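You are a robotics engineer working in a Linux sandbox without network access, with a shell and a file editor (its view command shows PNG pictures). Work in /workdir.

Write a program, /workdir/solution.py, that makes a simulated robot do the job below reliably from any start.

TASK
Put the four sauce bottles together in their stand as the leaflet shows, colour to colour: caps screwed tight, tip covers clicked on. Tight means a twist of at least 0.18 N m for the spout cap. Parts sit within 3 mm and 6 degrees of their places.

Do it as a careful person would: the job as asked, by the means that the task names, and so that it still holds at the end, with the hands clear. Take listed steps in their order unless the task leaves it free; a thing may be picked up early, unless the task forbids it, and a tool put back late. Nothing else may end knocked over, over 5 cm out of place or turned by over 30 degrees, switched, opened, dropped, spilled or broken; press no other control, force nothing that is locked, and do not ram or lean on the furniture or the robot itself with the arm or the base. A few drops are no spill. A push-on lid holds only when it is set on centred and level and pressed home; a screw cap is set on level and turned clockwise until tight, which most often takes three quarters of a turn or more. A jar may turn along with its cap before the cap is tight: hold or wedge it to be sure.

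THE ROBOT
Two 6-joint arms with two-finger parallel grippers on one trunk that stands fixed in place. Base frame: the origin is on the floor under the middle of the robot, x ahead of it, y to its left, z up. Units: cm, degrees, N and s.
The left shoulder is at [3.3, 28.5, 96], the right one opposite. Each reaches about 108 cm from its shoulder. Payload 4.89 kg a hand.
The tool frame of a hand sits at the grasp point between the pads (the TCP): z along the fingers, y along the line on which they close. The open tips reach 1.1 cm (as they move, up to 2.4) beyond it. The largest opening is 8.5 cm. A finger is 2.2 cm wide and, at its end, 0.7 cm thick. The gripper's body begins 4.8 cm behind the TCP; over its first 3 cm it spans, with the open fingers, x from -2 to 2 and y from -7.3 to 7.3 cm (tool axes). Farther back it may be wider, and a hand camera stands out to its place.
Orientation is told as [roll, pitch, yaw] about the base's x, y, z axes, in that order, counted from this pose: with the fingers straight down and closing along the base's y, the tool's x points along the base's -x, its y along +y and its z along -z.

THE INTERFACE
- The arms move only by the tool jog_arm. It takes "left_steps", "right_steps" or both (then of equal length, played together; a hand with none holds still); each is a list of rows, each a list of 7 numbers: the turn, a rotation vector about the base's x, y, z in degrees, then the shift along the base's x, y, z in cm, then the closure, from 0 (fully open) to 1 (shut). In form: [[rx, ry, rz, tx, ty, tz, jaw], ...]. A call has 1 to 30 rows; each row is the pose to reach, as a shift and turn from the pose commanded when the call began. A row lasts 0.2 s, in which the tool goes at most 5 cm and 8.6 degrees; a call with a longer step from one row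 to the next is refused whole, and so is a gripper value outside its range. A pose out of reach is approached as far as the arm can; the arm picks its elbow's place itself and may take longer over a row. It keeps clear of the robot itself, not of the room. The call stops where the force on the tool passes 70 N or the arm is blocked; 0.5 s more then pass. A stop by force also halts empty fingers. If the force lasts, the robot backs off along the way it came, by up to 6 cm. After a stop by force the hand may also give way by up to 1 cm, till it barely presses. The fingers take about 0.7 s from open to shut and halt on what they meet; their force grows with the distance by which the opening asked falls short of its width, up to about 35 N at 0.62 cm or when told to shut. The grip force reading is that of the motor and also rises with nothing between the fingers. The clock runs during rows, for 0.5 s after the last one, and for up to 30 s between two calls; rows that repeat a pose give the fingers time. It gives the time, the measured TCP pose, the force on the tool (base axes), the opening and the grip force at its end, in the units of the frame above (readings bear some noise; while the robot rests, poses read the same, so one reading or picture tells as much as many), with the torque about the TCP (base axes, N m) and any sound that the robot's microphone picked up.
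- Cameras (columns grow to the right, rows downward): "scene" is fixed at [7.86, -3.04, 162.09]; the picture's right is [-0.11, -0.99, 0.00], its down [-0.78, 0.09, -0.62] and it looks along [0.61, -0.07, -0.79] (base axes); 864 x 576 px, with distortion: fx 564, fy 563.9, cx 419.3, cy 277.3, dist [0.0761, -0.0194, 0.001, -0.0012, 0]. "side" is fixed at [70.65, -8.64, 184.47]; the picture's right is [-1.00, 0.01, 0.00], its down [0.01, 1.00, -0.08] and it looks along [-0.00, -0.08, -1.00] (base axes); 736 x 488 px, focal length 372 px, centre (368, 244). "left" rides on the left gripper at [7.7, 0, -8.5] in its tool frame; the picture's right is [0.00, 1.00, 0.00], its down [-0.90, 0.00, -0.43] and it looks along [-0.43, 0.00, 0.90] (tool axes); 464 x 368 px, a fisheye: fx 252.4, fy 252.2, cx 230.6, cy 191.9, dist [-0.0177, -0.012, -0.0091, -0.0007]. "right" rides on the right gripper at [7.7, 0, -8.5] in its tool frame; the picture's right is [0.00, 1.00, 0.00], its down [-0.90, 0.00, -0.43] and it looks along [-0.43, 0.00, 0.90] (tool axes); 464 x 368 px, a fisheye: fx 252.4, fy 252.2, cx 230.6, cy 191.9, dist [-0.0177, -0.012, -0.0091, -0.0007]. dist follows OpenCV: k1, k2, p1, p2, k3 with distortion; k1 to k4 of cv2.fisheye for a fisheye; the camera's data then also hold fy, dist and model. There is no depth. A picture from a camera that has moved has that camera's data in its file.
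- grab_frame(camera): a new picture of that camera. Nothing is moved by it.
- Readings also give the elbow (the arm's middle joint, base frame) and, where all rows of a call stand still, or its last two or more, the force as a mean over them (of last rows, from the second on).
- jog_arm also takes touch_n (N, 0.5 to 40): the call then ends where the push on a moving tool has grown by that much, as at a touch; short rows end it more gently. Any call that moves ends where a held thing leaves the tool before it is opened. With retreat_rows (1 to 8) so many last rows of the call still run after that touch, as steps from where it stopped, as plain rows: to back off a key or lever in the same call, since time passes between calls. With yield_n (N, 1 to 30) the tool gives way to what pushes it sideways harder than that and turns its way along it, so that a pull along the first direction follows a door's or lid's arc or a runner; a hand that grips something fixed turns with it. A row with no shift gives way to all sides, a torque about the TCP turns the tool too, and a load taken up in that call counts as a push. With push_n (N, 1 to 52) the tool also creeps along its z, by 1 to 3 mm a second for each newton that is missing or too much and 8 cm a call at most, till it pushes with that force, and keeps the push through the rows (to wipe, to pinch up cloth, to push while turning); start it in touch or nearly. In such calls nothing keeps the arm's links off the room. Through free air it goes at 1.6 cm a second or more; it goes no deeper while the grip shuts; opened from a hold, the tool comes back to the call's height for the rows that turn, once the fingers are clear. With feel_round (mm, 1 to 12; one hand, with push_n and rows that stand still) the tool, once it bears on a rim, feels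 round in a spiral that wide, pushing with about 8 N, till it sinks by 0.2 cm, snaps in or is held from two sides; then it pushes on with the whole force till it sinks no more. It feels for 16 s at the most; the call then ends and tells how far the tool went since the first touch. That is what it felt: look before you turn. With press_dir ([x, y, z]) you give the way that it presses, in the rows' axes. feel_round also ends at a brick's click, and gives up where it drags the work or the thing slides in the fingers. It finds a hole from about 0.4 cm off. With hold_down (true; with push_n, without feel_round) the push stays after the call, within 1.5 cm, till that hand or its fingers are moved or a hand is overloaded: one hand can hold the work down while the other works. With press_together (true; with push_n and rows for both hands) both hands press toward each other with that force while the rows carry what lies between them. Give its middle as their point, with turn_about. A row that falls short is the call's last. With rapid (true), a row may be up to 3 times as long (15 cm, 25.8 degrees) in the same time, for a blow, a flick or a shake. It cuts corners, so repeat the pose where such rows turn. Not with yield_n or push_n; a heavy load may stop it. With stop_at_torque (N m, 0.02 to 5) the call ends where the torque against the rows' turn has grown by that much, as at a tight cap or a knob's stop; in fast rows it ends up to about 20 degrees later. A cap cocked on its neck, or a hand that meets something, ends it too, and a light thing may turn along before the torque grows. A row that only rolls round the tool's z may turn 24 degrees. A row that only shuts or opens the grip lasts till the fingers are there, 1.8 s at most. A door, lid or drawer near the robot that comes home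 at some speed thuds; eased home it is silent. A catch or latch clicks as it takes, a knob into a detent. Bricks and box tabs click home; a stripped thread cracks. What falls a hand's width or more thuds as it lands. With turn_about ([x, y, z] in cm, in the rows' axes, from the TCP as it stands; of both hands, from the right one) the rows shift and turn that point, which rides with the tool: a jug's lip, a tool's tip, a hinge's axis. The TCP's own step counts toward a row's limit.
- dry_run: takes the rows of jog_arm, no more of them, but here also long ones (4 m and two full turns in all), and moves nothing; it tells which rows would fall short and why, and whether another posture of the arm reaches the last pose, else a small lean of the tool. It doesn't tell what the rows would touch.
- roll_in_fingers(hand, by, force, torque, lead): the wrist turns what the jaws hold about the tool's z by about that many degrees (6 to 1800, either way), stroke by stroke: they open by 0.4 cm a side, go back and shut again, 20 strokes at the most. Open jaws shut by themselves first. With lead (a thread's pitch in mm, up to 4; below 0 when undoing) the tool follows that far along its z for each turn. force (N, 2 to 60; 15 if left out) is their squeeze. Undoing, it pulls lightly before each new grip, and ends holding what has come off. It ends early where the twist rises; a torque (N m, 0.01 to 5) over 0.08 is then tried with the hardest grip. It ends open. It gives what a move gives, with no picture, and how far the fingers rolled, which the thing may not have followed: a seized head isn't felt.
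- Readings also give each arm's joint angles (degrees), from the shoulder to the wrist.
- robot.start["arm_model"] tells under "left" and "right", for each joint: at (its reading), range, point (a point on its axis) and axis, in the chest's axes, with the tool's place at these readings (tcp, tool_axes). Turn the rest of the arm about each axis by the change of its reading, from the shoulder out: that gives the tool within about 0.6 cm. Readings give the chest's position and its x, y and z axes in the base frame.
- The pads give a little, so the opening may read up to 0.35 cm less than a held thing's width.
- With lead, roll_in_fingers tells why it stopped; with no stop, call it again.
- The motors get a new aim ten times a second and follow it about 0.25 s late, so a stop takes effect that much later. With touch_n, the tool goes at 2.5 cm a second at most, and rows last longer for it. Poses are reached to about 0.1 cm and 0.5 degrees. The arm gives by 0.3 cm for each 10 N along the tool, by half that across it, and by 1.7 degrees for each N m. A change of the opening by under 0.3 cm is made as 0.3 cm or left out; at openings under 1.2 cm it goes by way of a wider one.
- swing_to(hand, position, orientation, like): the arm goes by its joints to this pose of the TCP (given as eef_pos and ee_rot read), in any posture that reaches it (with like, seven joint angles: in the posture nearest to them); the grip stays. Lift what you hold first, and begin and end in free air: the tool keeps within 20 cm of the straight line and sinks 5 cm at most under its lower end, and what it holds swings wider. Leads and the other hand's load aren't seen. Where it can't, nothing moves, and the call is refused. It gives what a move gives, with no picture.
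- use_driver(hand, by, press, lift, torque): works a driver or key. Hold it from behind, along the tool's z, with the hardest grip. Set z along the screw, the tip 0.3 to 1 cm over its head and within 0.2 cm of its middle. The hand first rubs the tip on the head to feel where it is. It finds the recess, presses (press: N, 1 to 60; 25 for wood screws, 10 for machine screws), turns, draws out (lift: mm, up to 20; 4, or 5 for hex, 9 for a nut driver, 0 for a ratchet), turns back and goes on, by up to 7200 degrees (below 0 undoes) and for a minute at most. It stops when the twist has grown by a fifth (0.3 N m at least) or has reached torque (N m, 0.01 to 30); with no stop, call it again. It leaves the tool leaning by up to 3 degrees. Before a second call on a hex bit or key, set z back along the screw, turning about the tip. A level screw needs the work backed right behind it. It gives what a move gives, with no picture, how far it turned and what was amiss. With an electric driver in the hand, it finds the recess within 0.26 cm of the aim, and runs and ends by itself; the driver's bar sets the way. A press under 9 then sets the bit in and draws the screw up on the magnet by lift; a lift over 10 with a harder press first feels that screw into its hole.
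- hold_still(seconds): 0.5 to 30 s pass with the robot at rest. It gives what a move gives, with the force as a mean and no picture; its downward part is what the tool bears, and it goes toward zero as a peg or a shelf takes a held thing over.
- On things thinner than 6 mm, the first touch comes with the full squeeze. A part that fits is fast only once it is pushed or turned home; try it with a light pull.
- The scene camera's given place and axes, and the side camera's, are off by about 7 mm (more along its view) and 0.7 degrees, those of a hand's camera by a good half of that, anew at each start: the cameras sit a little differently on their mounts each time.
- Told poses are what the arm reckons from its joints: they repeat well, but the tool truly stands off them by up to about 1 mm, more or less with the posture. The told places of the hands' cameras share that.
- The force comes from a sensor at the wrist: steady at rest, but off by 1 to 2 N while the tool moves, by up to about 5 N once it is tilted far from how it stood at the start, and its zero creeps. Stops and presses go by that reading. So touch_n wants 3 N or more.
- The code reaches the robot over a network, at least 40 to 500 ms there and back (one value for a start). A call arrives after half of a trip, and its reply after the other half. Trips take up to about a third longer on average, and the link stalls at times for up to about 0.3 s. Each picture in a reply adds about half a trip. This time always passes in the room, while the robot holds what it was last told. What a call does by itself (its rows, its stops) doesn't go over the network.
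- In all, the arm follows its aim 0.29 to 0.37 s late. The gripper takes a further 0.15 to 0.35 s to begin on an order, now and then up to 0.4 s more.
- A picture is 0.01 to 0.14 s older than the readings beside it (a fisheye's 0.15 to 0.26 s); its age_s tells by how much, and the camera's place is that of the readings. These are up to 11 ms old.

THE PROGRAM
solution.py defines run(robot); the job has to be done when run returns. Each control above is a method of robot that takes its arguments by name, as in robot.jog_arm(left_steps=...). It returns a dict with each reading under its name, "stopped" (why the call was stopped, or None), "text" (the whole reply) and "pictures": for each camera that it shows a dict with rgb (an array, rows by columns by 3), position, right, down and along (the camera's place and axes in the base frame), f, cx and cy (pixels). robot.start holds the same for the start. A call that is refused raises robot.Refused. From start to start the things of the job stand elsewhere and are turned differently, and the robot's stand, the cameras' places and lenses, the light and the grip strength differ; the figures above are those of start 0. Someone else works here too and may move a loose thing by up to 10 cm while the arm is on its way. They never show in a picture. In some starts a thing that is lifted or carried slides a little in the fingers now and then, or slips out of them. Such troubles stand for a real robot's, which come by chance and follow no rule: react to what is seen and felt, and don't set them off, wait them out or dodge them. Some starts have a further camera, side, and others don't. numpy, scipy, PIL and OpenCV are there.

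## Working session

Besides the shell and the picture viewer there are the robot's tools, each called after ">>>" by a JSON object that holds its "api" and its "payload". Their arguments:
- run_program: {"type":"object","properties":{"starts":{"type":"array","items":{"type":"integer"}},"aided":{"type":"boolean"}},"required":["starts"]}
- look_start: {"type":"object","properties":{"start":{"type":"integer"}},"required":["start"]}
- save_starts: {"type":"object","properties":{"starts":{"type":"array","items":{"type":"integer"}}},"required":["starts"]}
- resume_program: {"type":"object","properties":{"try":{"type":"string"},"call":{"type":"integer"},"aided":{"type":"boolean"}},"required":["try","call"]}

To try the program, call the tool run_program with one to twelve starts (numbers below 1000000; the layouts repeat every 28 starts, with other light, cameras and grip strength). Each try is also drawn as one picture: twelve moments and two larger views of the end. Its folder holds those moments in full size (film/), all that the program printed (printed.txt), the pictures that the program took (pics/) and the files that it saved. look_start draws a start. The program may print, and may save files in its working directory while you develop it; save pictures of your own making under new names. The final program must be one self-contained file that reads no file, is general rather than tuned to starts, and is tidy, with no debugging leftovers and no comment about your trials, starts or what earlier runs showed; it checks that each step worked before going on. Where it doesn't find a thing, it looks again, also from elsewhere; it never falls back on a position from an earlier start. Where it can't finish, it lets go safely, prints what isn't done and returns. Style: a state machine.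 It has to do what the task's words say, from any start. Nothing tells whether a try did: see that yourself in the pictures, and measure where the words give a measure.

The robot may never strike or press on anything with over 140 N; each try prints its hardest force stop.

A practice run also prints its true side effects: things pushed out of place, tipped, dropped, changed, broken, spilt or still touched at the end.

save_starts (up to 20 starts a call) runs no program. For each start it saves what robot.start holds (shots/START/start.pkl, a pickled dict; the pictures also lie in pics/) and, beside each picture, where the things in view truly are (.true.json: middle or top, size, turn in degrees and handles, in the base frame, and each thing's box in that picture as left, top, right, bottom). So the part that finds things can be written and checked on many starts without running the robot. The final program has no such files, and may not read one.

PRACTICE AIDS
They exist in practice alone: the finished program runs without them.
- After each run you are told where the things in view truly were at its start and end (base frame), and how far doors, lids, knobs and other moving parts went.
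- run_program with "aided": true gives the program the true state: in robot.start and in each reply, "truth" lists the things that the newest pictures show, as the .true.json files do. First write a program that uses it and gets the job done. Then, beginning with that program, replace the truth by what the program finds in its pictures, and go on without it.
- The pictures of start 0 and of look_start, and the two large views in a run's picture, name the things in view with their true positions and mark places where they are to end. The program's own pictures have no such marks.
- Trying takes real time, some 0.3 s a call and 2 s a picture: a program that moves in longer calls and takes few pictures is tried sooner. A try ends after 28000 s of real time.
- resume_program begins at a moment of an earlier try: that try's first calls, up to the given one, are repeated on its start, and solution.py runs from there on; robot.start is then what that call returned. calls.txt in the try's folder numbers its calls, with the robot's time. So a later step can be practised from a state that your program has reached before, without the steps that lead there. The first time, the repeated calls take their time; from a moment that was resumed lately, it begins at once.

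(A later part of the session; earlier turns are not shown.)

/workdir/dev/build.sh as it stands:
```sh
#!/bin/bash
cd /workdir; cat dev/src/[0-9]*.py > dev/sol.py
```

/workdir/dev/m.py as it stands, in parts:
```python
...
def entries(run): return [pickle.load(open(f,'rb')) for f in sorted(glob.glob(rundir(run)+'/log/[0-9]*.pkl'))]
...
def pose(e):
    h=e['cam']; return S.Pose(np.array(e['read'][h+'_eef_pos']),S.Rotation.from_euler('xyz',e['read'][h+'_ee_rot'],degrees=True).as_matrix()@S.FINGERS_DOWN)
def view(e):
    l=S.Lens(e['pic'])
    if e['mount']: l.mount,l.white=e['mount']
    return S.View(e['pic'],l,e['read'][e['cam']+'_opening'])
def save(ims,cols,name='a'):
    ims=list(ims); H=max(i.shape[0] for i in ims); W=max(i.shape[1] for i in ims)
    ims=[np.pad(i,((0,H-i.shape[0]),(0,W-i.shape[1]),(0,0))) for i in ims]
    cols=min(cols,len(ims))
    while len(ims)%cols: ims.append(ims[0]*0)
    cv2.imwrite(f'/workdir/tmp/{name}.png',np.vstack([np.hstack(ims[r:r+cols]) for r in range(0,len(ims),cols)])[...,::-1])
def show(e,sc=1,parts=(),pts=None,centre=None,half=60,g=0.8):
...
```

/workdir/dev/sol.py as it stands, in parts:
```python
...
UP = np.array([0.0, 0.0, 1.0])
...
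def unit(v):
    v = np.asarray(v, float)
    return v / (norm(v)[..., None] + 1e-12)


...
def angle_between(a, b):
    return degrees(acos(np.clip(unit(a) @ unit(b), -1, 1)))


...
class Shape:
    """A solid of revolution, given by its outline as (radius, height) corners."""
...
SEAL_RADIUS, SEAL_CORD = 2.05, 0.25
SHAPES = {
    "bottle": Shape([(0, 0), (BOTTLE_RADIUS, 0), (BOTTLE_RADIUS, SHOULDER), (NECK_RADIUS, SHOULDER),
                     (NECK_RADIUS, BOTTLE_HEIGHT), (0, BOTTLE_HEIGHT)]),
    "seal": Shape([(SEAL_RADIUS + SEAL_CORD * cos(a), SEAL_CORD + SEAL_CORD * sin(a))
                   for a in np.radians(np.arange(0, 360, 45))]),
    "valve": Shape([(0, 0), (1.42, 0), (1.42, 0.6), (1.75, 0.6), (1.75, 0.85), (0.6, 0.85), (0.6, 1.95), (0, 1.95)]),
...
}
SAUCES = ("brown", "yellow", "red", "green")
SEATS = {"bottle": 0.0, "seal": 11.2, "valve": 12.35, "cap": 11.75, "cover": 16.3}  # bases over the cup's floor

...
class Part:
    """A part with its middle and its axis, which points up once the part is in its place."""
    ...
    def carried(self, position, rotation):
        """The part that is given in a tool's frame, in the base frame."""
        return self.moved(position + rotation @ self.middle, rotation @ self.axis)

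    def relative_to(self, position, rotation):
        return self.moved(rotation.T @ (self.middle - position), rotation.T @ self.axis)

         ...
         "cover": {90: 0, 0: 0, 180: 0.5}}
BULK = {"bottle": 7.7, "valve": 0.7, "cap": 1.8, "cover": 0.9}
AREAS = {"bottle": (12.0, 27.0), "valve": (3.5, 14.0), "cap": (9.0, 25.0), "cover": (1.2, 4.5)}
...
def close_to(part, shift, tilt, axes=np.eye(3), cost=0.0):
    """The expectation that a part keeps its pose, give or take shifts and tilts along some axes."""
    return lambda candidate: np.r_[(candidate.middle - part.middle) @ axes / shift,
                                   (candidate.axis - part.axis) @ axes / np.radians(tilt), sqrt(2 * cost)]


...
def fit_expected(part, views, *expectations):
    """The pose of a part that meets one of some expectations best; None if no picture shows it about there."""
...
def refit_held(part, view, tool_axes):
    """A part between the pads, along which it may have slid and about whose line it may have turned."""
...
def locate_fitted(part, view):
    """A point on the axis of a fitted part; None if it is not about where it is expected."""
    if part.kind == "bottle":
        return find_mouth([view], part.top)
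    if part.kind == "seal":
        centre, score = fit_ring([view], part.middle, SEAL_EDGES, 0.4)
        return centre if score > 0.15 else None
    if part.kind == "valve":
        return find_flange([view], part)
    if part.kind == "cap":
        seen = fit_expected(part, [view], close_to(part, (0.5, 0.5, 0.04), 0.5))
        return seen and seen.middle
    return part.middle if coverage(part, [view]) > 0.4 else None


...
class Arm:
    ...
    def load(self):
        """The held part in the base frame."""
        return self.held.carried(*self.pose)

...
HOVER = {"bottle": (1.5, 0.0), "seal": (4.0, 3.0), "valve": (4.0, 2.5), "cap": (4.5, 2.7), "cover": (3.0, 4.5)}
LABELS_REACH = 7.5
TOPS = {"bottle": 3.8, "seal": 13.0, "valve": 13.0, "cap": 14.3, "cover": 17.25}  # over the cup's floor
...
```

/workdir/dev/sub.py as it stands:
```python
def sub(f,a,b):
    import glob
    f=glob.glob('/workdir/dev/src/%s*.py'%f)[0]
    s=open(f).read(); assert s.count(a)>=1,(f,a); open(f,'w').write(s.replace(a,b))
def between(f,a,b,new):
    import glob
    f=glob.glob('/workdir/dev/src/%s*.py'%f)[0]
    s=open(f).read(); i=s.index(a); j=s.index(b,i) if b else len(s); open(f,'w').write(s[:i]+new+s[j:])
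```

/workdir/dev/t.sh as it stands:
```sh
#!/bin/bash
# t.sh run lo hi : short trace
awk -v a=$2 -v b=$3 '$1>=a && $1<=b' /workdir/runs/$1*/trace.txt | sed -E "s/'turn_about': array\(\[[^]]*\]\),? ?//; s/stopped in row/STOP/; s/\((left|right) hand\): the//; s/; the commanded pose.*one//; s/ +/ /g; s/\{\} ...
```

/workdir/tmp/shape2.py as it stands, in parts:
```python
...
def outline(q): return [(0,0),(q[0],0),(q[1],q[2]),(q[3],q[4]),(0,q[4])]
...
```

>>> {"api": "run_program", "payload": {"starts": [29,31,41,51]}}

```text
start 29: the program ran to its end; ended at 755 s after 358 calls; force stops 0; side effects: none; picture: runs/036_start29/film.png
truly, at the start (base frame, cm): bottle stand middle [72.6, 8.2, 74.4], turned -48.0 degrees; chocolate bottle middle [54.0, 31.9, 79.1], turned -45.0 degrees; neck seal middle [45.1, 30.1, 73.6], turned -45.0 degrees; drip valve middle [90.5, -34.0, 73.0], turned -66.0 degrees; caramel bottle middle [63.8, 31.7, 79.1], turned 30.0 degrees; neck seal middle [51.5, 23.7, 73.6], turned -45.0 degrees; drip valve middle [95.0, -11.4, 73.6], turned -45.0 degrees; berry bottle middle [72.6, 24.3, 78.5], turned -144.0 degrees; neck seal middle [43.7, 22.3, 73.6], turned -45.0 degrees; drip valve middle [70.1, -9.9, 73.0], turned 79.0 degrees; mint bottle middle [64.9, 50.7, 78.5], turned -89.0 degrees; neck seal middle [50.8, 16.0, 73.6], turned -45.0 degrees; drip valve middle [75.1, -13.3, 73.0], turned 149.0 degrees; spout cap middle [88.6, 14.4, 73.7], turned -78.0 degrees; tip cover middle [83.9, -24.8, 72.7], turned -28.0 degrees; spout cap middle [104.6, -10.3, 75.3], turned -45.0 degrees
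truly, at the end (base frame, cm): bottle stand middle [72.6, 8.2, 74.4], turned -48.0 degrees; chocolate bottle middle [54.0, 31.9, 79.1], turned -45.0 degrees; neck seal middle [45.1, 30.1, 73.6], turned -45.0 degrees; drip valve middle [90.5, -34.0, 73.0], turned -66.0 degrees; caramel bottle middle [70.8, 11.4, 79.5], turned -20.0 degrees; neck seal middle [51.5, 23.7, 73.6], turned -45.0 degrees; drip valve middle [95.0, -11.4, 73.6], turned -45.0 degrees; berry bottle middle [72.6, 24.3, 78.5], turned -144.0 degrees; neck seal middle [43.7, 22.3, 73.6], turned -45.0 degrees; drip valve middle [70.8, 11.4, 86.3], turned 0.0 degrees; mint bottle middle [64.9, 50.7, 78.5], turned -89.0 degrees; neck seal middle [70.9, 11.4, 84.4], turned -48.0 degrees; drip valve middle [68.9, -15.4, 73.0], turned 151.0 degrees; spout cap middle [88.6, 14.4, 73.7], turned -78.0 degrees; tip cover middle [83.9, -24.8, 72.7], turned -28.0 degrees; spout cap middle [70.8, 11.4, 87.4], turned -178.0 degrees
[20] yellow bottle t=37.3
    20 [63.9  31.71 79.1 ] tilt 0 az 0 left fit 0 lean 0
[40] yellow seal t=94.5
    40 [50.69 15.96 73.65] tilt 0 az 0 right fit 0 lean 0
[66] yellow valve t=151.7
    68 search
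    73 [70.05 -9.81 72.98] tilt 0 az 159 right fit 0 lean 0
[90] yellow cap t=194.9
    90 [104.46 -10.22  75.36] tilt 0 az -164 right raise 0 lean 38
    103 [58.95  4.27 74.77] tilt 1 az -74 right fit 0 lean 0
[145] yellow twist t=318.1
[159] yellow cover t=354.6
    159 [ 91.79 -26.4   73.26] tilt 90 az 138 right move 4 lean 0
    177 [58.9   4.22 72.66] tilt 90 az -163 right fit 0 lean 45
Setback in set_on: the yellow cover does not go into its seat.
    237 search
    241 [56.82  6.13 72.91] tilt 179 az 94 right raise 0 lean 30
    255 [57.56  4.54 72.66] tilt 90 az 141 right fit 0 lean 45
Setback in set_on: the yellow cover does not go into its seat.
    311 [58.75  3.53 72.66] tilt 90 az -64 right fit 0 lean 45
[355] yellow cover t=744.6
Not done: bottle (brown), bottle (red), bottle (green), seal (brown), seal (red), seal (green), valve (brown), valve (red), valve (green), cap (brown), cap (red), cap (green), tightening of the cap (brown), tightening of the cap (red), tightening of the cap (green), cover (brown), cover (red), cover (green).
calls 358 t 755.4 cpu 40 setbacks 2

start 31: the program ran to its end; ended at 513 s after 208 calls; force stops 0; side effects: none; picture: runs/036_start31/film.png
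truly, at the start (base frame, cm): bottle stand middle [66.0, -7.0, 74.4], turned -45.0 degrees; chocolate bottle middle [46.9, 17.7, 79.1], turned -45.0 degrees; neck seal middle [38.0, 16.0, 73.6], turned -45.0 degrees; drip valve middle [84.5, -51.0, 73.0], turned 133.0 degrees; caramel bottle middle [41.8, 22.1, 79.1], turned 142.0 degrees; neck seal middle [44.4, 9.6, 73.6], turned -45.0 degrees; drip valve middle [86.5, -27.5, 73.6], turned -45.0 degrees; berry bottle middle [61.8, 35.0, 78.5], turned 25.0 degrees; neck seal middle [36.6, 8.2, 73.6], turned -45.0 degrees; drip valve middle [77.3, -40.4, 73.3], turned -34.0 degrees; mint bottle middle [34.4, 0.6, 78.5], turned 38.0 degrees; neck seal middle [43.7, 1.8, 73.6], turned -45.0 degrees; drip valve middle [94.3, -44.3, 73.0], turned 103.0 degrees; spout cap middle [78.6, -5.9, 73.7], turned -86.0 degrees; tip cover middle [63.5, -26.1, 72.7], turned 120.0 degrees; spout cap middle [108.6, -17.4, 74.2], turned 151.0 degrees
truly, at the end (base frame, cm): bottle stand middle [66.0, -7.0, 74.4], turned -45.0 degrees; chocolate bottle middle [46.9, 17.7, 79.1], turned -45.0 degrees; neck seal middle [64.0, -3.9, 84.4], turned 123.0 degrees; drip valve middle [84.5, -51.0, 73.0], turned 133.0 degrees; caramel bottle middle [64.0, -3.8, 79.5], turned 41.0 degrees; neck seal middle [44.4, 9.6, 73.6], turned -45.0 degrees; drip valve middle [64.0, -3.8, 86.3], turned -101.0 degrees; berry bottle middle [61.8, 35.0, 78.5], turned 25.0 degrees; neck seal middle [36.6, 8.2, 73.6], turned -45.0 degrees; drip valve middle [77.3, -40.4, 73.3], turned -34.0 degrees; mint bottle middle [34.4, 0.6, 78.5], turned 38.0 degrees; neck seal middle [43.7, 1.8, 73.6], turned -45.0 degrees; drip valve middle [94.3, -44.3,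 73.0], turned 103.0 degrees; spout cap middle [78.6, -5.9, 73.7], turned -86.0 degrees; tip cover middle [63.5, -26.1, 72.7], turned 120.0 degrees; spout cap middle [64.0, -3.8, 87.4], turned 177.0 degrees
[20] yellow bottle t=41.6
    20 [41.7 22.1 79.1] tilt 0 az 0 right fit 0 lean 0
[38] yellow seal t=96.1
    38 [37.95 16.01 73.65] tilt 0 az 0 right fit 0 lean 0
[59] yellow valve t=143.6
    59 [ 86.47 -27.41  73.59] tilt 1 az 172 right fit 0 lean 0
[76] yellow cap t=178.4
    76 [108.64 -17.28  74.21] tilt 90 az 150 right move 2 lean 37
    91 [ 78.2  -28.07  74.84] tilt 89 az -171 right raise 0 lean 38
    104 [ 78.3  -28.45  75.38] tilt 1 az -19 right fit 0 lean 0
[148] yellow twist t=364.7
[163] yellow cover t=408.0
    163 [ 50.61 -17.71  72.66] tilt 90 az 175 right fit 0 lean 45
[206] yellow cover t=504.3
Not done: bottle (brown), bottle (red), bottle (green), seal (brown), seal (red), seal (green), valve (brown), valve (red), valve (green), cap (brown), cap (red), cap (green), tightening of the cap (brown), tightening of the cap (red), tightening of the cap (green), cover (brown), cover (red), cover (green).
calls 208 t 513.0 cpu 29 setbacks 0

start 41: the program ran to its end; ended at 513 s after 209 calls; force stops 0; side effects: none; picture: runs/036_start41/film.png
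truly, at the start (base frame, cm): bottle stand middle [69.3, -2.5, 74.4], turned -44.0 degrees; chocolate bottle middle [50.4, 21.3, 79.1], turned -45.0 degrees; neck seal middle [41.6, 19.5, 73.6], turned -45.0 degrees; drip valve middle [78.3, -35.0, 73.0], turned -165.0 degrees; caramel bottle middle [74.1, 8.5, 78.5], turned -157.0 degrees; neck seal middle [47.9, 13.1, 73.6], turned -45.0 degrees; drip valve middle [89.7, -23.3, 73.6], turned -44.0 degrees; berry bottle middle [58.3, -10.4, 78.5], turned -38.0 degrees; neck seal middle [40.2, 11.7, 73.6], turned -45.0 degrees; drip valve middle [65.6, -23.8, 73.0], turned -162.0 degrees; mint bottle middle [52.0, 31.4, 79.1], turned -11.0 degrees; neck seal middle [47.2, 5.4, 73.6], turned -45.0 degrees; drip valve middle [89.8, -47.0, 73.0], turned -63.0 degrees; spout cap middle [70.4, -32.9, 73.7], turned -107.0 degrees; tip cover middle [88.8, -38.0, 73.3], turned -169.0 degrees; spout cap middle [97.0, -42.5, 74.2], turned -89.0 degrees
truly, at the end (base frame, cm): bottle stand middle [69.3, -2.5, 74.4], turned -44.0 degrees; chocolate bottle middle [50.4, 21.3, 79.1], turned -45.0 degrees; neck seal middle [77.7, -9.3, 84.4], turned -80.0 degrees; drip valve middle [78.3, -35.0, 73.0], turned -165.0 degrees; caramel bottle middle [74.1, 8.5, 78.5], turned -157.0 degrees; neck seal middle [47.9, 13.1, 73.6], turned -45.0 degrees; drip valve middle [77.7, -9.2, 86.3], turned -124.0 degrees; berry bottle middle [58.3, -10.4, 78.5], turned -38.0 degrees; neck seal middle [40.2, 11.7, 73.6], turned -45.0 degrees; drip valve middle [65.6, -23.8, 73.0], turned -162.0 degrees; mint bottle middle [77.7, -9.2, 79.5], turned -151.0 degrees; neck seal middle [47.2, 5.4, 73.6], turned -45.0 degrees; drip valve middle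 [89.8, -47.0, 73.0], turned -63.0 degrees; spout cap middle [70.4, -32.9, 73.7], turned -107.0 degrees; tip cover middle [88.5, -38.3, 73.3], turned -129.0 degrees; spout cap middle [97.0, -42.5, 74.2], turned -89.0 degrees
[18] green bottle t=39.2
    18 [52.   31.41 79.1 ] tilt 0 az 0 right fit 0 lean 0
[37] green seal t=97.4
    37 [41.57 19.56 73.65] tilt 0 az 0 right fit 0 lean 0
[60] green valve t=147.8
    60 [ 89.81 -23.28  73.59] tilt 1 az 174 right fit 0 lean 0
[76] green cap t=180.5
    76 [ 91.77 -16.18  75.38] tilt 1 az 137 right fit 0 lean 0
[120] green twist t=290.0
[143] green cover t=347.7
    143 [107.93 -28.37  72.66] tilt 90 az 135 right move 2 lean 45
    160 [ 83.18 -24.84  73.26] tilt 90 az -179 right fit 0 lean 45
[207] green cover t=503.2
Not done: bottle (brown), bottle (yellow), bottle (red), seal (brown), seal (yellow), seal (red), valve (brown), valve (yellow), valve (red), cap (brown), cap (yellow), cap (red), tightening of the cap (brown), tightening of the cap (yellow), tightening of the cap (red), cover (brown), cover (yellow), cover (red).
calls 209 t 512.7 cpu 27 setbacks 0

start 51: the program ran to its end; ended at 471 s after 199 calls; force stops 0; side effects: none; picture: runs/036_start51/film.png
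truly, at the start (base frame, cm): bottle stand middle [66.0, -7.0, 74.4], turned -45.0 degrees; chocolate bottle middle [46.7, 17.4, 79.1], turned -49.0 degrees; neck seal middle [37.8, 16.3, 73.6], turned -49.0 degrees; drip valve middle [52.8, -7.7, 73.0], turned 138.0 degrees; caramel bottle middle [78.7, 3.0, 78.5], turned -160.0 degrees; neck seal middle [43.6, 9.5, 73.6], turned -49.0 degrees; drip valve middle [86.5, -27.5, 73.6], turned -45.0 degrees; berry bottle middle [56.9, 12.1, 79.1], turned 127.0 degrees; neck seal middle [35.8, 8.6, 73.6], turned -49.0 degrees; drip valve middle [59.0, -23.6, 73.0], turned -87.0 degrees; mint bottle middle [54.5, 19.8, 79.1], turned -49.0 degrees; neck seal middle [42.3, 1.7, 73.6], turned -49.0 degrees; drip valve middle [105.6, -34.8, 73.0], turned -41.0 degrees; spout cap middle [94.1, -49.0, 73.7], turned -65.0 degrees; tip cover middle [81.3, -48.1, 72.7], turned -157.0 degrees; spout cap middle [96.0, -26.5, 75.3], turned -45.0 degrees
truly, at the end (base frame, cm): bottle stand middle [66.0, -7.0, 74.4], turned -45.0 degrees; chocolate bottle middle [59.0, 1.1, 79.5], turned -154.0 degrees; neck seal middle [59.0, 1.0, 84.4], turned 115.0 degrees; drip valve middle [52.8, -7.7, 73.0], turned 138.0 degrees; caramel bottle middle [78.7, 3.0, 78.5], turned -160.0 degrees; neck seal middle [43.6, 9.5, 73.6], turned -49.0 degrees; drip valve middle [58.9, 1.1, 86.3], turned -99.0 degrees; berry bottle middle [56.9, 12.1, 79.1], turned 127.0 degrees; neck seal middle [35.8, 8.6, 73.6], turned -49.0 degrees; drip valve middle [59.0, -23.6, 73.0], turned -87.0 degrees; mint bottle middle [54.5, 19.8, 79.1], turned -49.0 degrees; neck seal middle [42.3, 1.7, 73.6], turned -49.0 degrees; drip valve middle [105.6, -34.8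, 73.0], turned -41.0 degrees; spout cap middle [59.0, 1.1, 87.4], turned 114.0 degrees; tip cover middle [59.0, 1.1, 90.2], turned -153.0 degrees; spout cap middle [96.0, -26.5, 75.3], turned -45.0 degrees
[20] brown bottle t=39.3
    20 [46.69 17.38 79.1 ] tilt 0 az 0 right fit 0 lean 0
[39] brown seal t=92.0
    39 [37.73 16.26 73.65] tilt 0 az 0 right fit 0 lean 0
[60] brown valve t=135.5
    60 [ 86.5  -27.49  73.6 ] tilt 1 az -175 right fit 0 lean 0
[76] brown cap t=168.4
    76 [ 94.16 -49.03  73.64] tilt 121 az -172 right move 2 lean 30
    91 [ 79.26 -30.15  74.23] tilt 120 az 148 right raise 0 lean 45
    104 [ 79.6  -27.63  75.36] tilt 0 az 149 right fit 0 lean 0
[148] brown twist t=347.0
[163] brown cover t=387.2
    163 [ 81.34 -48.09  72.66] tilt 90 az 113 right fit 0 lean 45
[197] brown cover t=462.6
Not done: bottle (yellow), bottle (red), bottle (green), seal (yellow), seal (red), seal (green), valve (yellow), valve (red), valve (green), cap (yellow), cap (red), cap (green), tightening of the cap (yellow), tightening of the cap (red), tightening of the cap (green), cover (yellow), cover (red), cover (green).
calls 199 t 471.1 cpu 32 setbacks 0
```

```bash
cd /workdir/dev; ./t.sh 036_start29 186 206 210; echo; ./t.sh 036_start29 320 356 210
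```

```text
186 pick_up r 4 [ 0. 0. 0. -1.64 -0.53 4.16 1. ] -> [56.35, 3.36, 78.8] [-0.6, -45.0, 18.5] F [-0.7, -1.3, 1.1] T [0.1, 0.04, 0.14] w 1.41 t 420.8
187 bring r 20 [ 64.44 40.95 -64.03 4.74 -1.82 13.47 1. ] -> [61.06, 1.55, 92.3] [38.2, 17.5, -67.4] F [-0.9, -0.9, 0.7] T [0.04, -0.05, 0.05] w 1.41 t 425.5
188 bring r 10 [ 29.57 30.76 -32.88 2.04 -1.8 2.8 1. ] -> [63.18, -0.23, 95.06] [0.3, 45.2, -122.3] F [-0.8, -0.3, 1.2] T [-0.07, -0.02, -0.02] w 1.41 t 428.2
189 bring picture right
190 set_on r 7 [ 2.88 -1.69 -0. 6.25 9.48 0. 1. ] -> [69.37, 9.3, 95.14] [-0.1, 48.4, -122.8] F [-0.8, -1.5, 0.4] T [0.09, -0.05, 0.06] w 1.41 t 430.6
191 set_on r 2 [ 0.04 -0.2 0.2 0.06 -0.05 -0.08 1. ] -> [69.47, 9.17, 95.06] [-0.1, 48.4, -122.8] F [-0.9, -0.9, 1.4] T [-0.06, -0.01, 0.01] w 1.41 t 431.6
192 set_on r 3 [ 0.04 -0.2 0.2 -0.04 0.08 -2.77 1. ] -> [69.39, 9.29, 92.23] [0.2, 48.9, -122.1] F [-0.5, -0.6, 1.7] T [-0.1, 0.04, 0.04] w 1.41 t 433.1
193 set_on r 2 [-0.28 0.23 -0.27 0.04 -0.04 0.06 1. ] -> [69.39, 9.29, 92.32] [0.2, 48.9, -122.1] F [-0.5, -0.8, 0.7] T [0.0, -0.03, 0.04] w 1.41 t 434.2
194 set_on r 16 [ 0. 0. 0. -0. -0. -1.75 1. ] {'touch_n': 4} -> [69.42, 9.26, 91.82] [0.5, 48.8, -122.4] F [-0.2, -0.3, 1.9] T [-0.08, 0.06, 0.06] w 1.41 STOP 8 as much as was asked; the commanded pose now lies
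195 set_on r 2 [0. 0. 0. 0. 0. 0.5 1. ] -> [69.39, 9.26, 92.28] [-0.2, 48.6, -122.9] F [-0.5, -0.6, 0.7] T [-0.02, -0.02, 0.02] w 1.41 t 437.4
196 set_on r 2 [-0.17 -0.15 0.23 0.2 0.04 0.01 1. ] -> [69.59, 9.27, 92.31] [0.2, 48.2, -122.1] F [-0.6, -0.6, 1.1] T [-0.05, 0.0, 0.02] w 1.41 t 438.5
197 set_on r 16 [ 0. 0. 0. -0. -0. -1.75 1. ] {'touch_n': 4} -> [69.59, 9.28, 91.87] [0.2, 48.5, -122.1] F [-1.0, -0.4, 1.9] T [-0.11, -0.02, -0.02] w 1.41 STOP 7 as much as was asked; the commanded pose now li
198 set_on r 2 [0. 0. 0. 0. 0. 0.5 1. ] -> [69.67, 9.26, 92.34] [0.2, 48.5, -122.1] F [-0.7, -0.4, 0.7] T [-0.04, -0.03, -0.01] w 1.41 t 441.7
199 set_on r 2 [ 0.06 0.02 -0.27 -0.29 0.16 -0.05 1. ] -> [69.35, 9.45, 92.32] [0.2, 48.5, -122.6] F [-0.2, -1.0, 0.7] T [0.03, 0.0, 0.08] w 1.41 t 442.8
200 set_on r 16 [ 0. 0. 0. -0. -0. -1.75 1. ] {'touch_n': 4} -> [69.37, 9.46, 91.78] [0.2, 48.5, -122.6] F [-0.7, -0.8, 1.9] T [-0.05, 0.0, 0.02] w 1.41 STOP 8 as much as was asked; the commanded pose now lies 
201 set_on r 2 [0. 0. 0. 0. 0. 0.5 1. ] -> [69.34, 9.47, 92.32] [0.2, 48.5, -122.6] F [-0.3, -0.8, 0.6] T [0.02, 0.01, 0.05] w 1.41 t 446.1
202 set_on r 2 [ 0.06 0.02 0.23 -0.07 -0.27 -0.03 1. ] -> [69.24, 9.17, 92.23] [0.3, 48.5, -122.0] F [-0.2, -0.1, 0.8] T [-0.07, 0.03, 0.03] w 1.41 t 447.2
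203 set_on r 16 [ 0. 0. 0. -0. -0. -1.75 1. ] {'touch_n': 4} -> [69.26, 9.17, 91.8] [0.3, 48.5, -122.0] F [-0.4, -0.2, 2.1] T [-0.07, 0.0, 0.01] w 1.41 STOP 8 as much as was asked; the commanded pose now lies o
204 set_on r 2 [0. 0. 0. 0. 0. 0.5 1. ] -> [69.25, 9.13, 92.28] [0.2, 48.5, -122.1] F [-0.5, -0.8, 0.7] T [0.01, -0.01, 0.02] w 1.41 t 450.4
205 set_on r 2 [ 0.06 0.02 -0.27 0.23 -0.04 0.01 1. ] -> [69.49, 9.19, 92.31] [0.2, 48.5, -122.6] F [-0.6, -0.8, 0.9] T [-0.01, 0.0, 0.03] w 1.41 t 451.6
206 set_on r 2 [ 0.06 0.02 0.23 -0.01 -0.1 -0.02 1. ] -> [69.48, 9.08, 92.31] [0.2, 48.5, -122.6] F [-0.7, -0.5, 1.1] T [-0.06, 0.01, 0.0] w 1.41 t 452.7

320 pick_up r 3 [0. 0. 0. 0. 0. 0. 1.] -> [59.2, 2.66, 74.68] [-0.4, -45.0, 119.2] F [0.6, 1.0, 0.6] T [-0.11, 0.04, 0.1] w 1.41 t 680.5
321 pick_up r 4 [ 0. 0. 0. 0.83 -1.51 4.16 1. ] -> [60.02, 1.21, 78.85] [-0.4, -45.0, 119.2] F [0.2, 1.5, -0.7] T [-0.11, 0.07, 0.06] w 1.41 t 682.0
322 bring r 20 [-21.95 51.08 -83.42 2.13 -0.51 11.45 1. ] -> [62.18, 0.63, 90.26] [36.6, -6.2, 11.9] F [-0.3, 0.8, 0.3] T [-0.12, -0.01, -0.03] w 1.41 t 686.8
323 bring r 20 [ 24.35 68.26 -107.43 0.94 -1.2 4.84 1. ] -> [63.07, -0.59, 95.17] [-0.2, 45.4, -123.2] F [-0.7, -0.3, 0.9] T [-0.05, -0.01, -0.02] w 1.41 t 691.5
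324 bring r 1 [-0.41 0.1 0.24 0.05 0.02 -0.07 1. ] -> [63.08, -0.49, 95.06] [0.1, 45.0, -122.9] F [-0.1, -0.3, 0.9] T [-0.05, 0.05, 0.05] w 1.41 t 692.4
325 bring picture right
326 set_on r 7 [ 0.52 -0.16 0. 6.4 9.78 0. 1. ] -> [69.52, 9.25, 95.01] [0.3, 45.4, -122.7] F [-0.6, -0.5, 1.1] T [-0.03, 0.0, 0.0] w 1.41 t 694.8
327 set_on r 3 [ 0.26 0.17 -0.06 -0.04 0.04 -2.52 1. ] -> [69.52, 9.29, 92.52] [-0.3, 45.6, -123.1] F [-0.4, 0.3, 1.8] T [-0.18, 0.07, 0.0] w 1.41 t 696.0
328 set_on r 16 [ 0. 0. 0. -0. -0. -1.75 1. ] {'touch_n': 4} -> [69.53, 9.24, 91.93] [-0.3, 45.6, -123.1] F [0.2, -0.5, 2.7] T [-0.1, 0.13, 0.08] w 1.41 STOP 8 as much as was asked; the commanded pose now lies 
329 set_on r 2 [0. 0. 0. 0. 0. 0.5 1. ] -> [69.53, 9.3, 92.44] [-0.3, 45.6, -123.1] F [-0.6, -0.4, 1.2] T [-0.06, 0.01, 0.0] w 1.41 t 699.4
330 set_on r 2 [-0.14 -0.07 -0.08 0.12 0.04 0.05 1. ] -> [69.63, 9.31, 92.45] [-0.3, 45.6, -123.1] F [-0.5, -0.1, 1.0] T [-0.08, 0.01, 0.01] w 1.41 t 700.5
331 set_on r 16 [ 0. 0. 0. -0. -0. -1.75 1. ] {'touch_n': 4} -> [69.62, 9.29, 91.93] [-0.3, 46.0, -123.1] F [-0.3, -0.2, 2.6] T [-0.08, 0.04, 0.02] w 1.41 STOP 9 as much as was asked; the commanded pose now lie
332 set_on r 2 [0. 0. 0. 0. 0. 0.5 1. ] -> [69.63, 9.28, 92.38] [-0.5, 45.3, -123.3] F [0.1, -0.4, 1.2] T [-0.06, 0.1, 0.07] w 1.41 t 704.0
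333 set_on r 2 [ 0.04 -0.35 -0.03 -0.19 0.18 0.11 1. ] -> [69.41, 9.49, 92.51] [0.1, 45.6, -122.8] F [-0.1, -0.4, 1.4] T [-0.08, 0.06, 0.04] w 1.41 t 705.1
334 set_on r 16 [ 0. 0. 0. -0. -0. -1.75 1. ] {'touch_n': 4} -> [69.45, 9.5, 91.89] [0.1, 45.6, -122.8] F [-0.6, 0.1, 2.4] T [-0.09, -0.01, -0.03] w 1.41 STOP 9 as much as was asked; the commanded pose now lies
335 set_on r 2 [0. 0. 0. 0. 0. 0.5 1. ] -> [69.44, 9.51, 92.34] [0.1, 45.6, -122.8] F [-0.7, -0.4, 0.9] T [-0.03, -0.02, -0.02] w 1.41 t 708.6
336 set_on r 2 [ 0.02 0.16 -0.1 -0.12 -0.27 0.15 1. ] -> [69.29, 9.27, 92.45] [0.1, 45.6, -122.8] F [-0.3, -0.2, 1.1] T [-0.05, 0.05, 0.02] w 1.41 t 709.7
337 set_on r 16 [ 0. 0. 0. -0. -0. -1.75 1. ] {'touch_n': 4} -> [69.29, 9.25, 91.96] [0.1, 45.6, -122.8] F [-0.6, -0.4, 2.2] T [-0.12, 0.06, 0.01] w 1.41 STOP 8 as much as was asked; the commanded pose now lies
338 set_on r 2 [0. 0. 0. 0. 0. 0.5 1. ] -> [69.29, 9.25, 92.38] [0.1, 45.6, -122.8] F [-0.5, -0.7, 1.1] T [-0.03, 0.02, 0.02] w 1.41 t 713.0
339 set_on r 2 [ 0.02 0.16 -0.1 0.24 -0.12 0.11 1. ] -> [69.6, 9.11, 92.58] [0.1, 45.6, -122.8] F [-0.2, -0.1, 1.5] T [-0.11, 0.07, 0.02] w 1.41 t 714.1
340 set_on r 2 [ 0.02 0.16 -0.1 -0.07 0.02 -0.09 1. ] -> [69.49, 9.11, 92.47] [-0.5, 45.3, -123.8] F [-0.1, -0.3, 1.5] T [-0.1, 0.08, 0.04] w 1.41 t 715.2
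341 set_on r 16 [ 0. 0. 0. -0. -0. -1.75 1. ] {'touch_n': 4} -> [69.49, 9.17, 91.94] [-0.5, 45.7, -123.7] F [-0.5, -0.1, 2.8] T [-0.1, 0.02, 0.0] w 1.41 STOP 8 as much as was asked; the commanded pose now lies 
342 set_on r 2 [0. 0. 0. 0. 0. 0.5 1. ] -> [69.49, 9.15, 92.42] [-0.5, 45.7, -123.7] F [-0.4, -0.2, 0.6] T [-0.03, 0.01, 0.01] w 1.41 t 718.5
343 set_on r 2 [-0.3 -0.13 0.37 0.27 0.32 0.07 1. ] -> [69.72, 9.43, 92.4] [-0.1, 45.2, -122.9] F [-0.6, -0.4, 1.6] T [-0.09, 0.05, 0.01] w 1.41 t 719.6
344 set_on r 2 [ 0.28 -0.17 -0.14 0.04 0.04 0.09 1. ] -> [69.8, 9.54, 92.55] [-0.1, 45.3, -122.9] F [-0.1, -0.8, 1.0] T [0.01, 0.05, 0.08] w 1.41 t 720.7
345 set_on r 16 [ 0. 0. 0. -0. -0. -1.75 1. ] {'touch_n': 4} -> [69.77, 9.52, 91.25] [-0.1, 45.5, -122.9] F [-0.4, 0.2, 2.7] T [-0.09, 0.06, 0.03] w 1.41 STOP 15 as much as was asked; the commanded pose now lie
346 click_on r 6 [ 0. 0. 0. -0. -0. -0.4 1. ] {'touch_n': 7} -> [69.78, 9.53, 91.14] [0.0, 45.8, -122.8] F [-1.0, 0.2, 8.0] T [-0.06, 0.03, 0.03] w 1.41 t 726.2
347 click_on r 3 [0. 0. 0. 0. 0. 0. 0.68] -> [69.76, 9.5, 91.24] [0.0, 45.8, -122.8] F [-0.2, 0.0, 1.4] T [-0.11, 0.08, 0.01] w 2.73 t 728.8
348 click_on r 4 [ 0. 0. 0. -0.95 -1.47 4.15 0.68] -> [68.87, 8.03, 94.9] [-0.2, 45.3, -122.9] F [-0.4, -0.2, 1.1] T [-0.07, 0.03, 0.01] w 2.73 t 730.2
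349 click_on r 14 [-38.16 24.42 -0. 2.05 3.26 1.62 1. ] -> [70.9, 11.28, 96.55] [0.1, 0.1, -123.0] F [0.7, 0.0, 0.4] T [0.02, 0.13, 0.01] w 0.0 t 733.8
350 click_on r 3 [-0.03 0.14 0.18 0.02 0.01 -2.03 1. ] -> [70.9, 11.28, 94.55] [0.1, 0.1, -123.0] F [0.2, 0.2, 0.2] T [-0.01, 0.04, 0.01] w 0.0 t 735.1
351 click_on r 14 [ 0. 0. 0. -0. -0. -1.5 1. ] {'touch_n': 4} -> [70.94, 11.31, 93.48] [0.1, 0.2, -123.0] F [0.8, 0.3, 3.0] T [-0.03, 0.15, 0.01] w 0.0 STOP 13 as much as was asked; the commanded pose now lies 
352 click_on r 10 [0. 0. 0. 0. 0. 0. 1.] {'push_n': 26} -> [70.95, 11.35, 93.38] [0.4, 0.6, -123.0] F [-0.9, -1.9, 27.5] T [-0.08, 0.15, -0.01] w 0.0 ['heard: snap'] t 741.0
353 click_on r 4 [0. 0. 0. 0. 0. 5. 1.] -> [70.95, 11.3, 96.8] [0.1, 0.1, -123.0] F [0.6, 0.2, -0.2] T [0.0, 0.1, -0.02] w 0.0 t 742.5
354 check_fit r 3 [0. 0. 0. 0. 0. 0. 0.3] -> [70.95, 11.3, 96.85] [0.1, 0.1, -122.6] F [0.4, 0.3, -0.4] T [-0.03, 0.08, -0.03] w 5.96 t 744.6
355 check_fit picture right
356 finish r 20 [ -0.17 0.07 61.3 -8.12 -53.49 19.51 0.3 ] -> [62.76, -42.18, 116.35] [0.1, -0.1, -61.6] F [0.8, 0.7, 0.9] T [-0.06, 0.14, -0.01] w 5.96 t 749.5
```

```bash
cd /workdir/dev && grep -H 'bring picture' ../runs/036_*/trace.txt | awk -F'[/:]' '{print $3,$5}' | awk '{a[$1]=a[$1]" "$2} END{for(k in a) print k,a[k]}'; for s in 31 41 51; do grep 'set_on.*touch_n' ../runs/036_start$s/trace.txt | awk '{printf $1" "}'; echo; done
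cat > /tmp/q.py <<'E'
import sys; sys.path.insert(0,'/workdir/dev')
from m import *
ims=[]
for s,true in ((29,[70.8,11.4]),(31,[64.0,-3.8]),(41,[77.7,-9.2]),(51,[59.0,1.1])):
  for e in entries('036_start%d'%s):
    if e['state']=='bring' and e['kind']=='cover':
        v=view(e); cap=e['room'].fitted['cap',e['sauce']]; f=S.fit_expected(cap,[v],S.close_to(cap,(0.5,0.5,0.04),0.5))
        P=pose(e); load=e['held'].carried(*P); h=S.refit_held(load,v,P.rotation)
        print(s,e['n'],'prior',cap.middle,'fit',f and f.middle,'true',true,'held',h.relative_to(*P).middle,h.relative_to(*P).axis,'cam',v.origin)
        ims.append(show(e,3,[f,h],centre=(cap.middle+load.middle)/2,half=100))
save(ims,3)
E
python /tmp/q.py
```

```text
036_start31  31 48 69 115 176
036_start41  29 49 69 86 171 174 177
036_start51  32 49 69 114 179
036_start29  32 54 82 112 189 267 325
34 51 72 119 180 183 187 190 193 196 
33 52 72 90 181 184 188 191 194 197 
35 53 72 117 184 187 
29 189 prior [70.6  11.38 87.5 ] fit [70.6  11.06 87.51] true [70.8, 11.4] held [0.91 0.02 2.07] [ 0.75  0.   -0.66] cam [ 62.82  -0.59 107.21]
29 267 prior [70.6  11.06 87.5 ] fit [70.62 11.06 87.51] true [70.8, 11.4] held [0.84 0.02 2.06] [ 0.74 -0.   -0.67] cam [ 62.71  -0.97 107.2 ]
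29 325 prior [70.62 11.06 87.5 ] fit [70.64 11.07 87.51] true [70.8, 11.4] held [0.84 0.   2.14] [ 0.71 -0.   -0.7 ] cam [ 62.77  -0.83 107.21]
31 176 prior [63.9  -3.84 87.5 ] fit [63.7  -4.06 87.51] true [64.0, -3.8] held [ 0.82 -0.    2.06] [ 0.73 -0.   -0.68] cam [ 54.18 -14.09 106.82]
41 171 prior [77.63 -9.14 87.5 ] fit [77.36 -9.56 87.51] true [77.7, -9.2] held [0.86 0.04 2.04] [ 0.75 -0.   -0.67] cam [ 67.45 -19.89 106.44]
41 174 prior [77.63 -9.14 87.5 ] fit [77.25 -9.34 87.51] true [77.7, -9.2] held [0.74 0.07 2.09] [ 0.7  -0.   -0.71] cam [ 59.13 -12.71 106.94]
41 177 prior [77.63 -9.14 87.5 ] fit [77.38 -9.59 87.51] true [77.7, -9.2] held [0.87 0.06 2.04] [ 0.74 -0.   -0.67] cam [ 67.47 -20.01 106.38]
51 179 prior [58.9   1.16 87.5 ] fit [58.9   0.92 87.52] true [59.0, 1.1] held [0.97 0.05 1.97] [ 0.77 -0.   -0.64] cam [ 51.63 -10.83 104.86]
```

View /workdir/tmp/a.png

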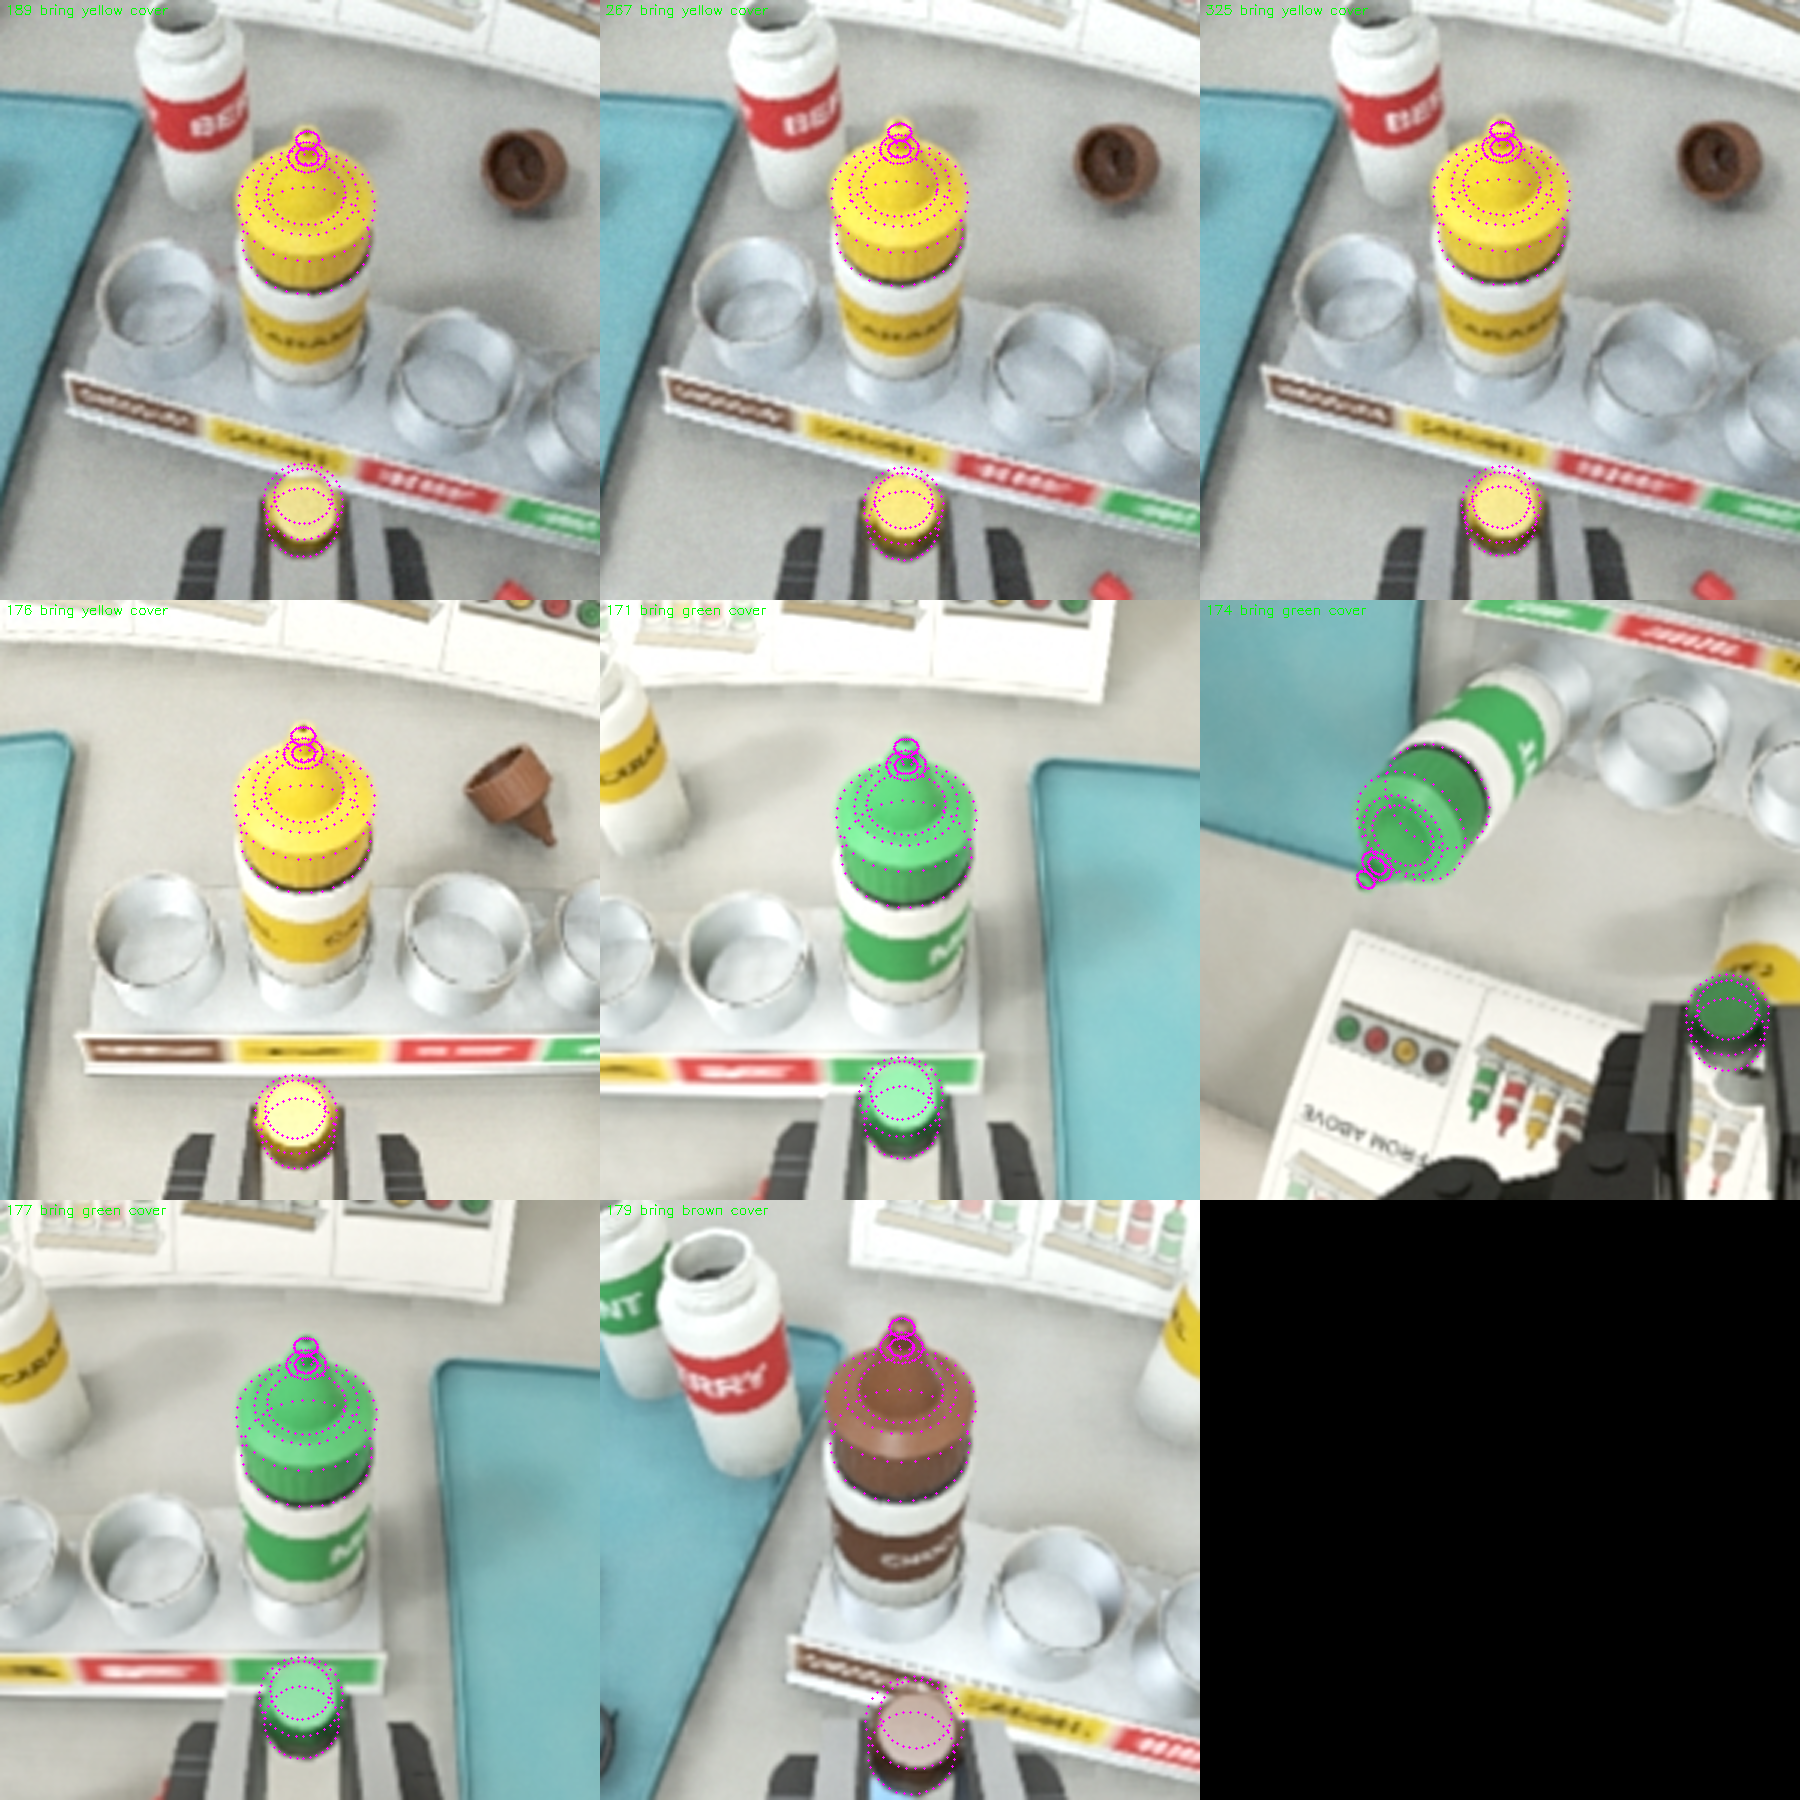

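```bash
cd /workdir/dev && python - <<'E'
from sub import *
sub('2_','''SAUCES = ("brown",''','''SHAPES["head"] = Shape([(0, 0), (SEAL_RADIUS + 0.1, 0), (SEAL_RADIUS + SEAL_CORD, SEAL_CORD),
                        *(SHAPES["cap"].outline[1:] + [0, 2 * SEAL_CORD])])  # a cap with the seal under it
SAUCES = ("brown",''')
sub('2_','"cap": 11.75,','"cap": 11.7,')
sub('5_','''BULK = {"bottle": 7.7, "valve": 0.7, "cap": 1.8, "cover": 0.9}''','''BULK = {"bottle": 7.7, "valve": 0.7, "cap": 1.8, "head": 2.3, "cover": 0.9}''')
sub('5_','''        seen = fit_expected(part, [view], close_to(part, (0.5, 0.5, 0.04), 0.5))
''','''        head = Part("head", part.colour, part.middle - UP * SEAL_CORD)
        seen = fit_expected(head, [view], close_to(head, (0.5, 0.5, 0.02), 0.3))
''')
sub('7_','LABELS_REACH = 7.5','LABELS_REACH = 8.7')
E
./build.sh; cat > /tmp/q.py <<'E'
import sys; sys.path.insert(0,'/workdir/dev')
from m import *
ims=[]
for s,true in ((29,[70.8,11.4]),(31,[64.0,-3.8]),(41,[77.7,-9.2]),(51,[59.0,1.1])):
  for e in entries('036_start%d'%s):
    if (e['state'],e['kind']) in (('bring','cover'),('check_fit','cap'),('hold_bottle','twist')):
        v=view(e); cap=e['room'].fitted['cap',e['sauce']]; cap.middle[2]=87.45; f=S.locate_fitted(cap,v)
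        w=S.unit((cap.middle-v.origin)*S.FLAT); d=(f-np.r_[true,0])*S.FLAT
        print(s,e['n'],e['state'],e['cam'],'prior',cap.middle,'fit',f,'true',true,'err along %.2f across %.2f'%(d@w,np.cross(d,w)[2]),'slant %.0f'%S.angle_between(v.origin-cap.middle,S.UP))
        ims.append(show(e,3,[S.Part('head','red',f)],centre=cap.middle,half=50))
save(ims,6)
E
python /tmp/q.py
```

```text
29 145 check_fit right prior [70.6  11.38 87.45] fit [70.79 11.32 87.2 ] true [70.8, 11.4] err along 0.06 across -0.04 slant 30
29 150 hold_bottle left prior [70.6  11.38 87.45] fit [70.84 11.34 87.2 ] true [70.8, 11.4] err along 0.02 across 0.07 slant 28
29 189 bring right prior [70.6  11.38 87.45] fit [70.71 11.27 87.2 ] true [70.8, 11.4] err along -0.16 across 0.00 slant 36
29 267 bring right prior [70.6  11.06 87.45] fit [70.75 11.26 87.2 ] true [70.8, 11.4] err along -0.15 across 0.03 slant 36
29 325 bring right prior [70.62 11.06 87.45] fit [70.75 11.27 87.2 ] true [70.8, 11.4] err along -0.14 across 0.03 slant 36
31 148 check_fit right prior [63.9  -3.84 87.45] fit [64.03 -3.83 87.2 ] true [64.0, -3.8] err along -0.00 across -0.05 slant 30
31 154 hold_bottle left prior [63.9  -3.84 87.45] fit [64.05 -3.83 87.19] true [64.0, -3.8] err along 0.05 across 0.04 slant 27
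31 176 bring right prior [63.9  -3.84 87.45] fit [63.82 -3.93 87.2 ] true [64.0, -3.8] err along -0.21 across -0.04 slant 36
41 120 check_fit right prior [77.63 -9.14 87.45] fit [77.66 -9.17 87.21] true [77.7, -9.2] err along 0.01 across 0.05 slant 27
41 127 hold_bottle left prior [77.63 -9.14 87.45] fit [77.64 -9.17 87.2 ] true [77.7, -9.2] err along -0.05 across -0.04 slant 26
41 171 bring right prior [77.63 -9.14 87.45] fit [77.5  -9.41 87.2 ] true [77.7, -9.2] err along -0.29 across -0.00 slant 38
41 174 bring right prior [77.63 -9.14 87.45] fit [77.51 -9.28 87.2 ] true [77.7, -9.2] err along -0.20 across 0.05 slant 44
41 177 bring right prior [77.63 -9.14 87.45] fit [77.51 -9.45 87.2 ] true [77.7, -9.2] err along -0.31 across 0.03 slant 38
51 148 check_fit right prior [58.9   1.16 87.45] fit [59.08  1.16 87.21] true [59.0, 1.1] err along -0.10 across -0.02 slant 28
51 154 hold_bottle left prior [58.9   1.16 87.45] fit [58.98  1.15 87.2 ] true [59.0, 1.1] err along -0.01 across -0.05 slant 28
51 179 bring right prior [58.9   1.16 87.45] fit [58.99  1.08 87.2 ] true [59.0, 1.1] err along -0.02 across 0.00 slant 39
```

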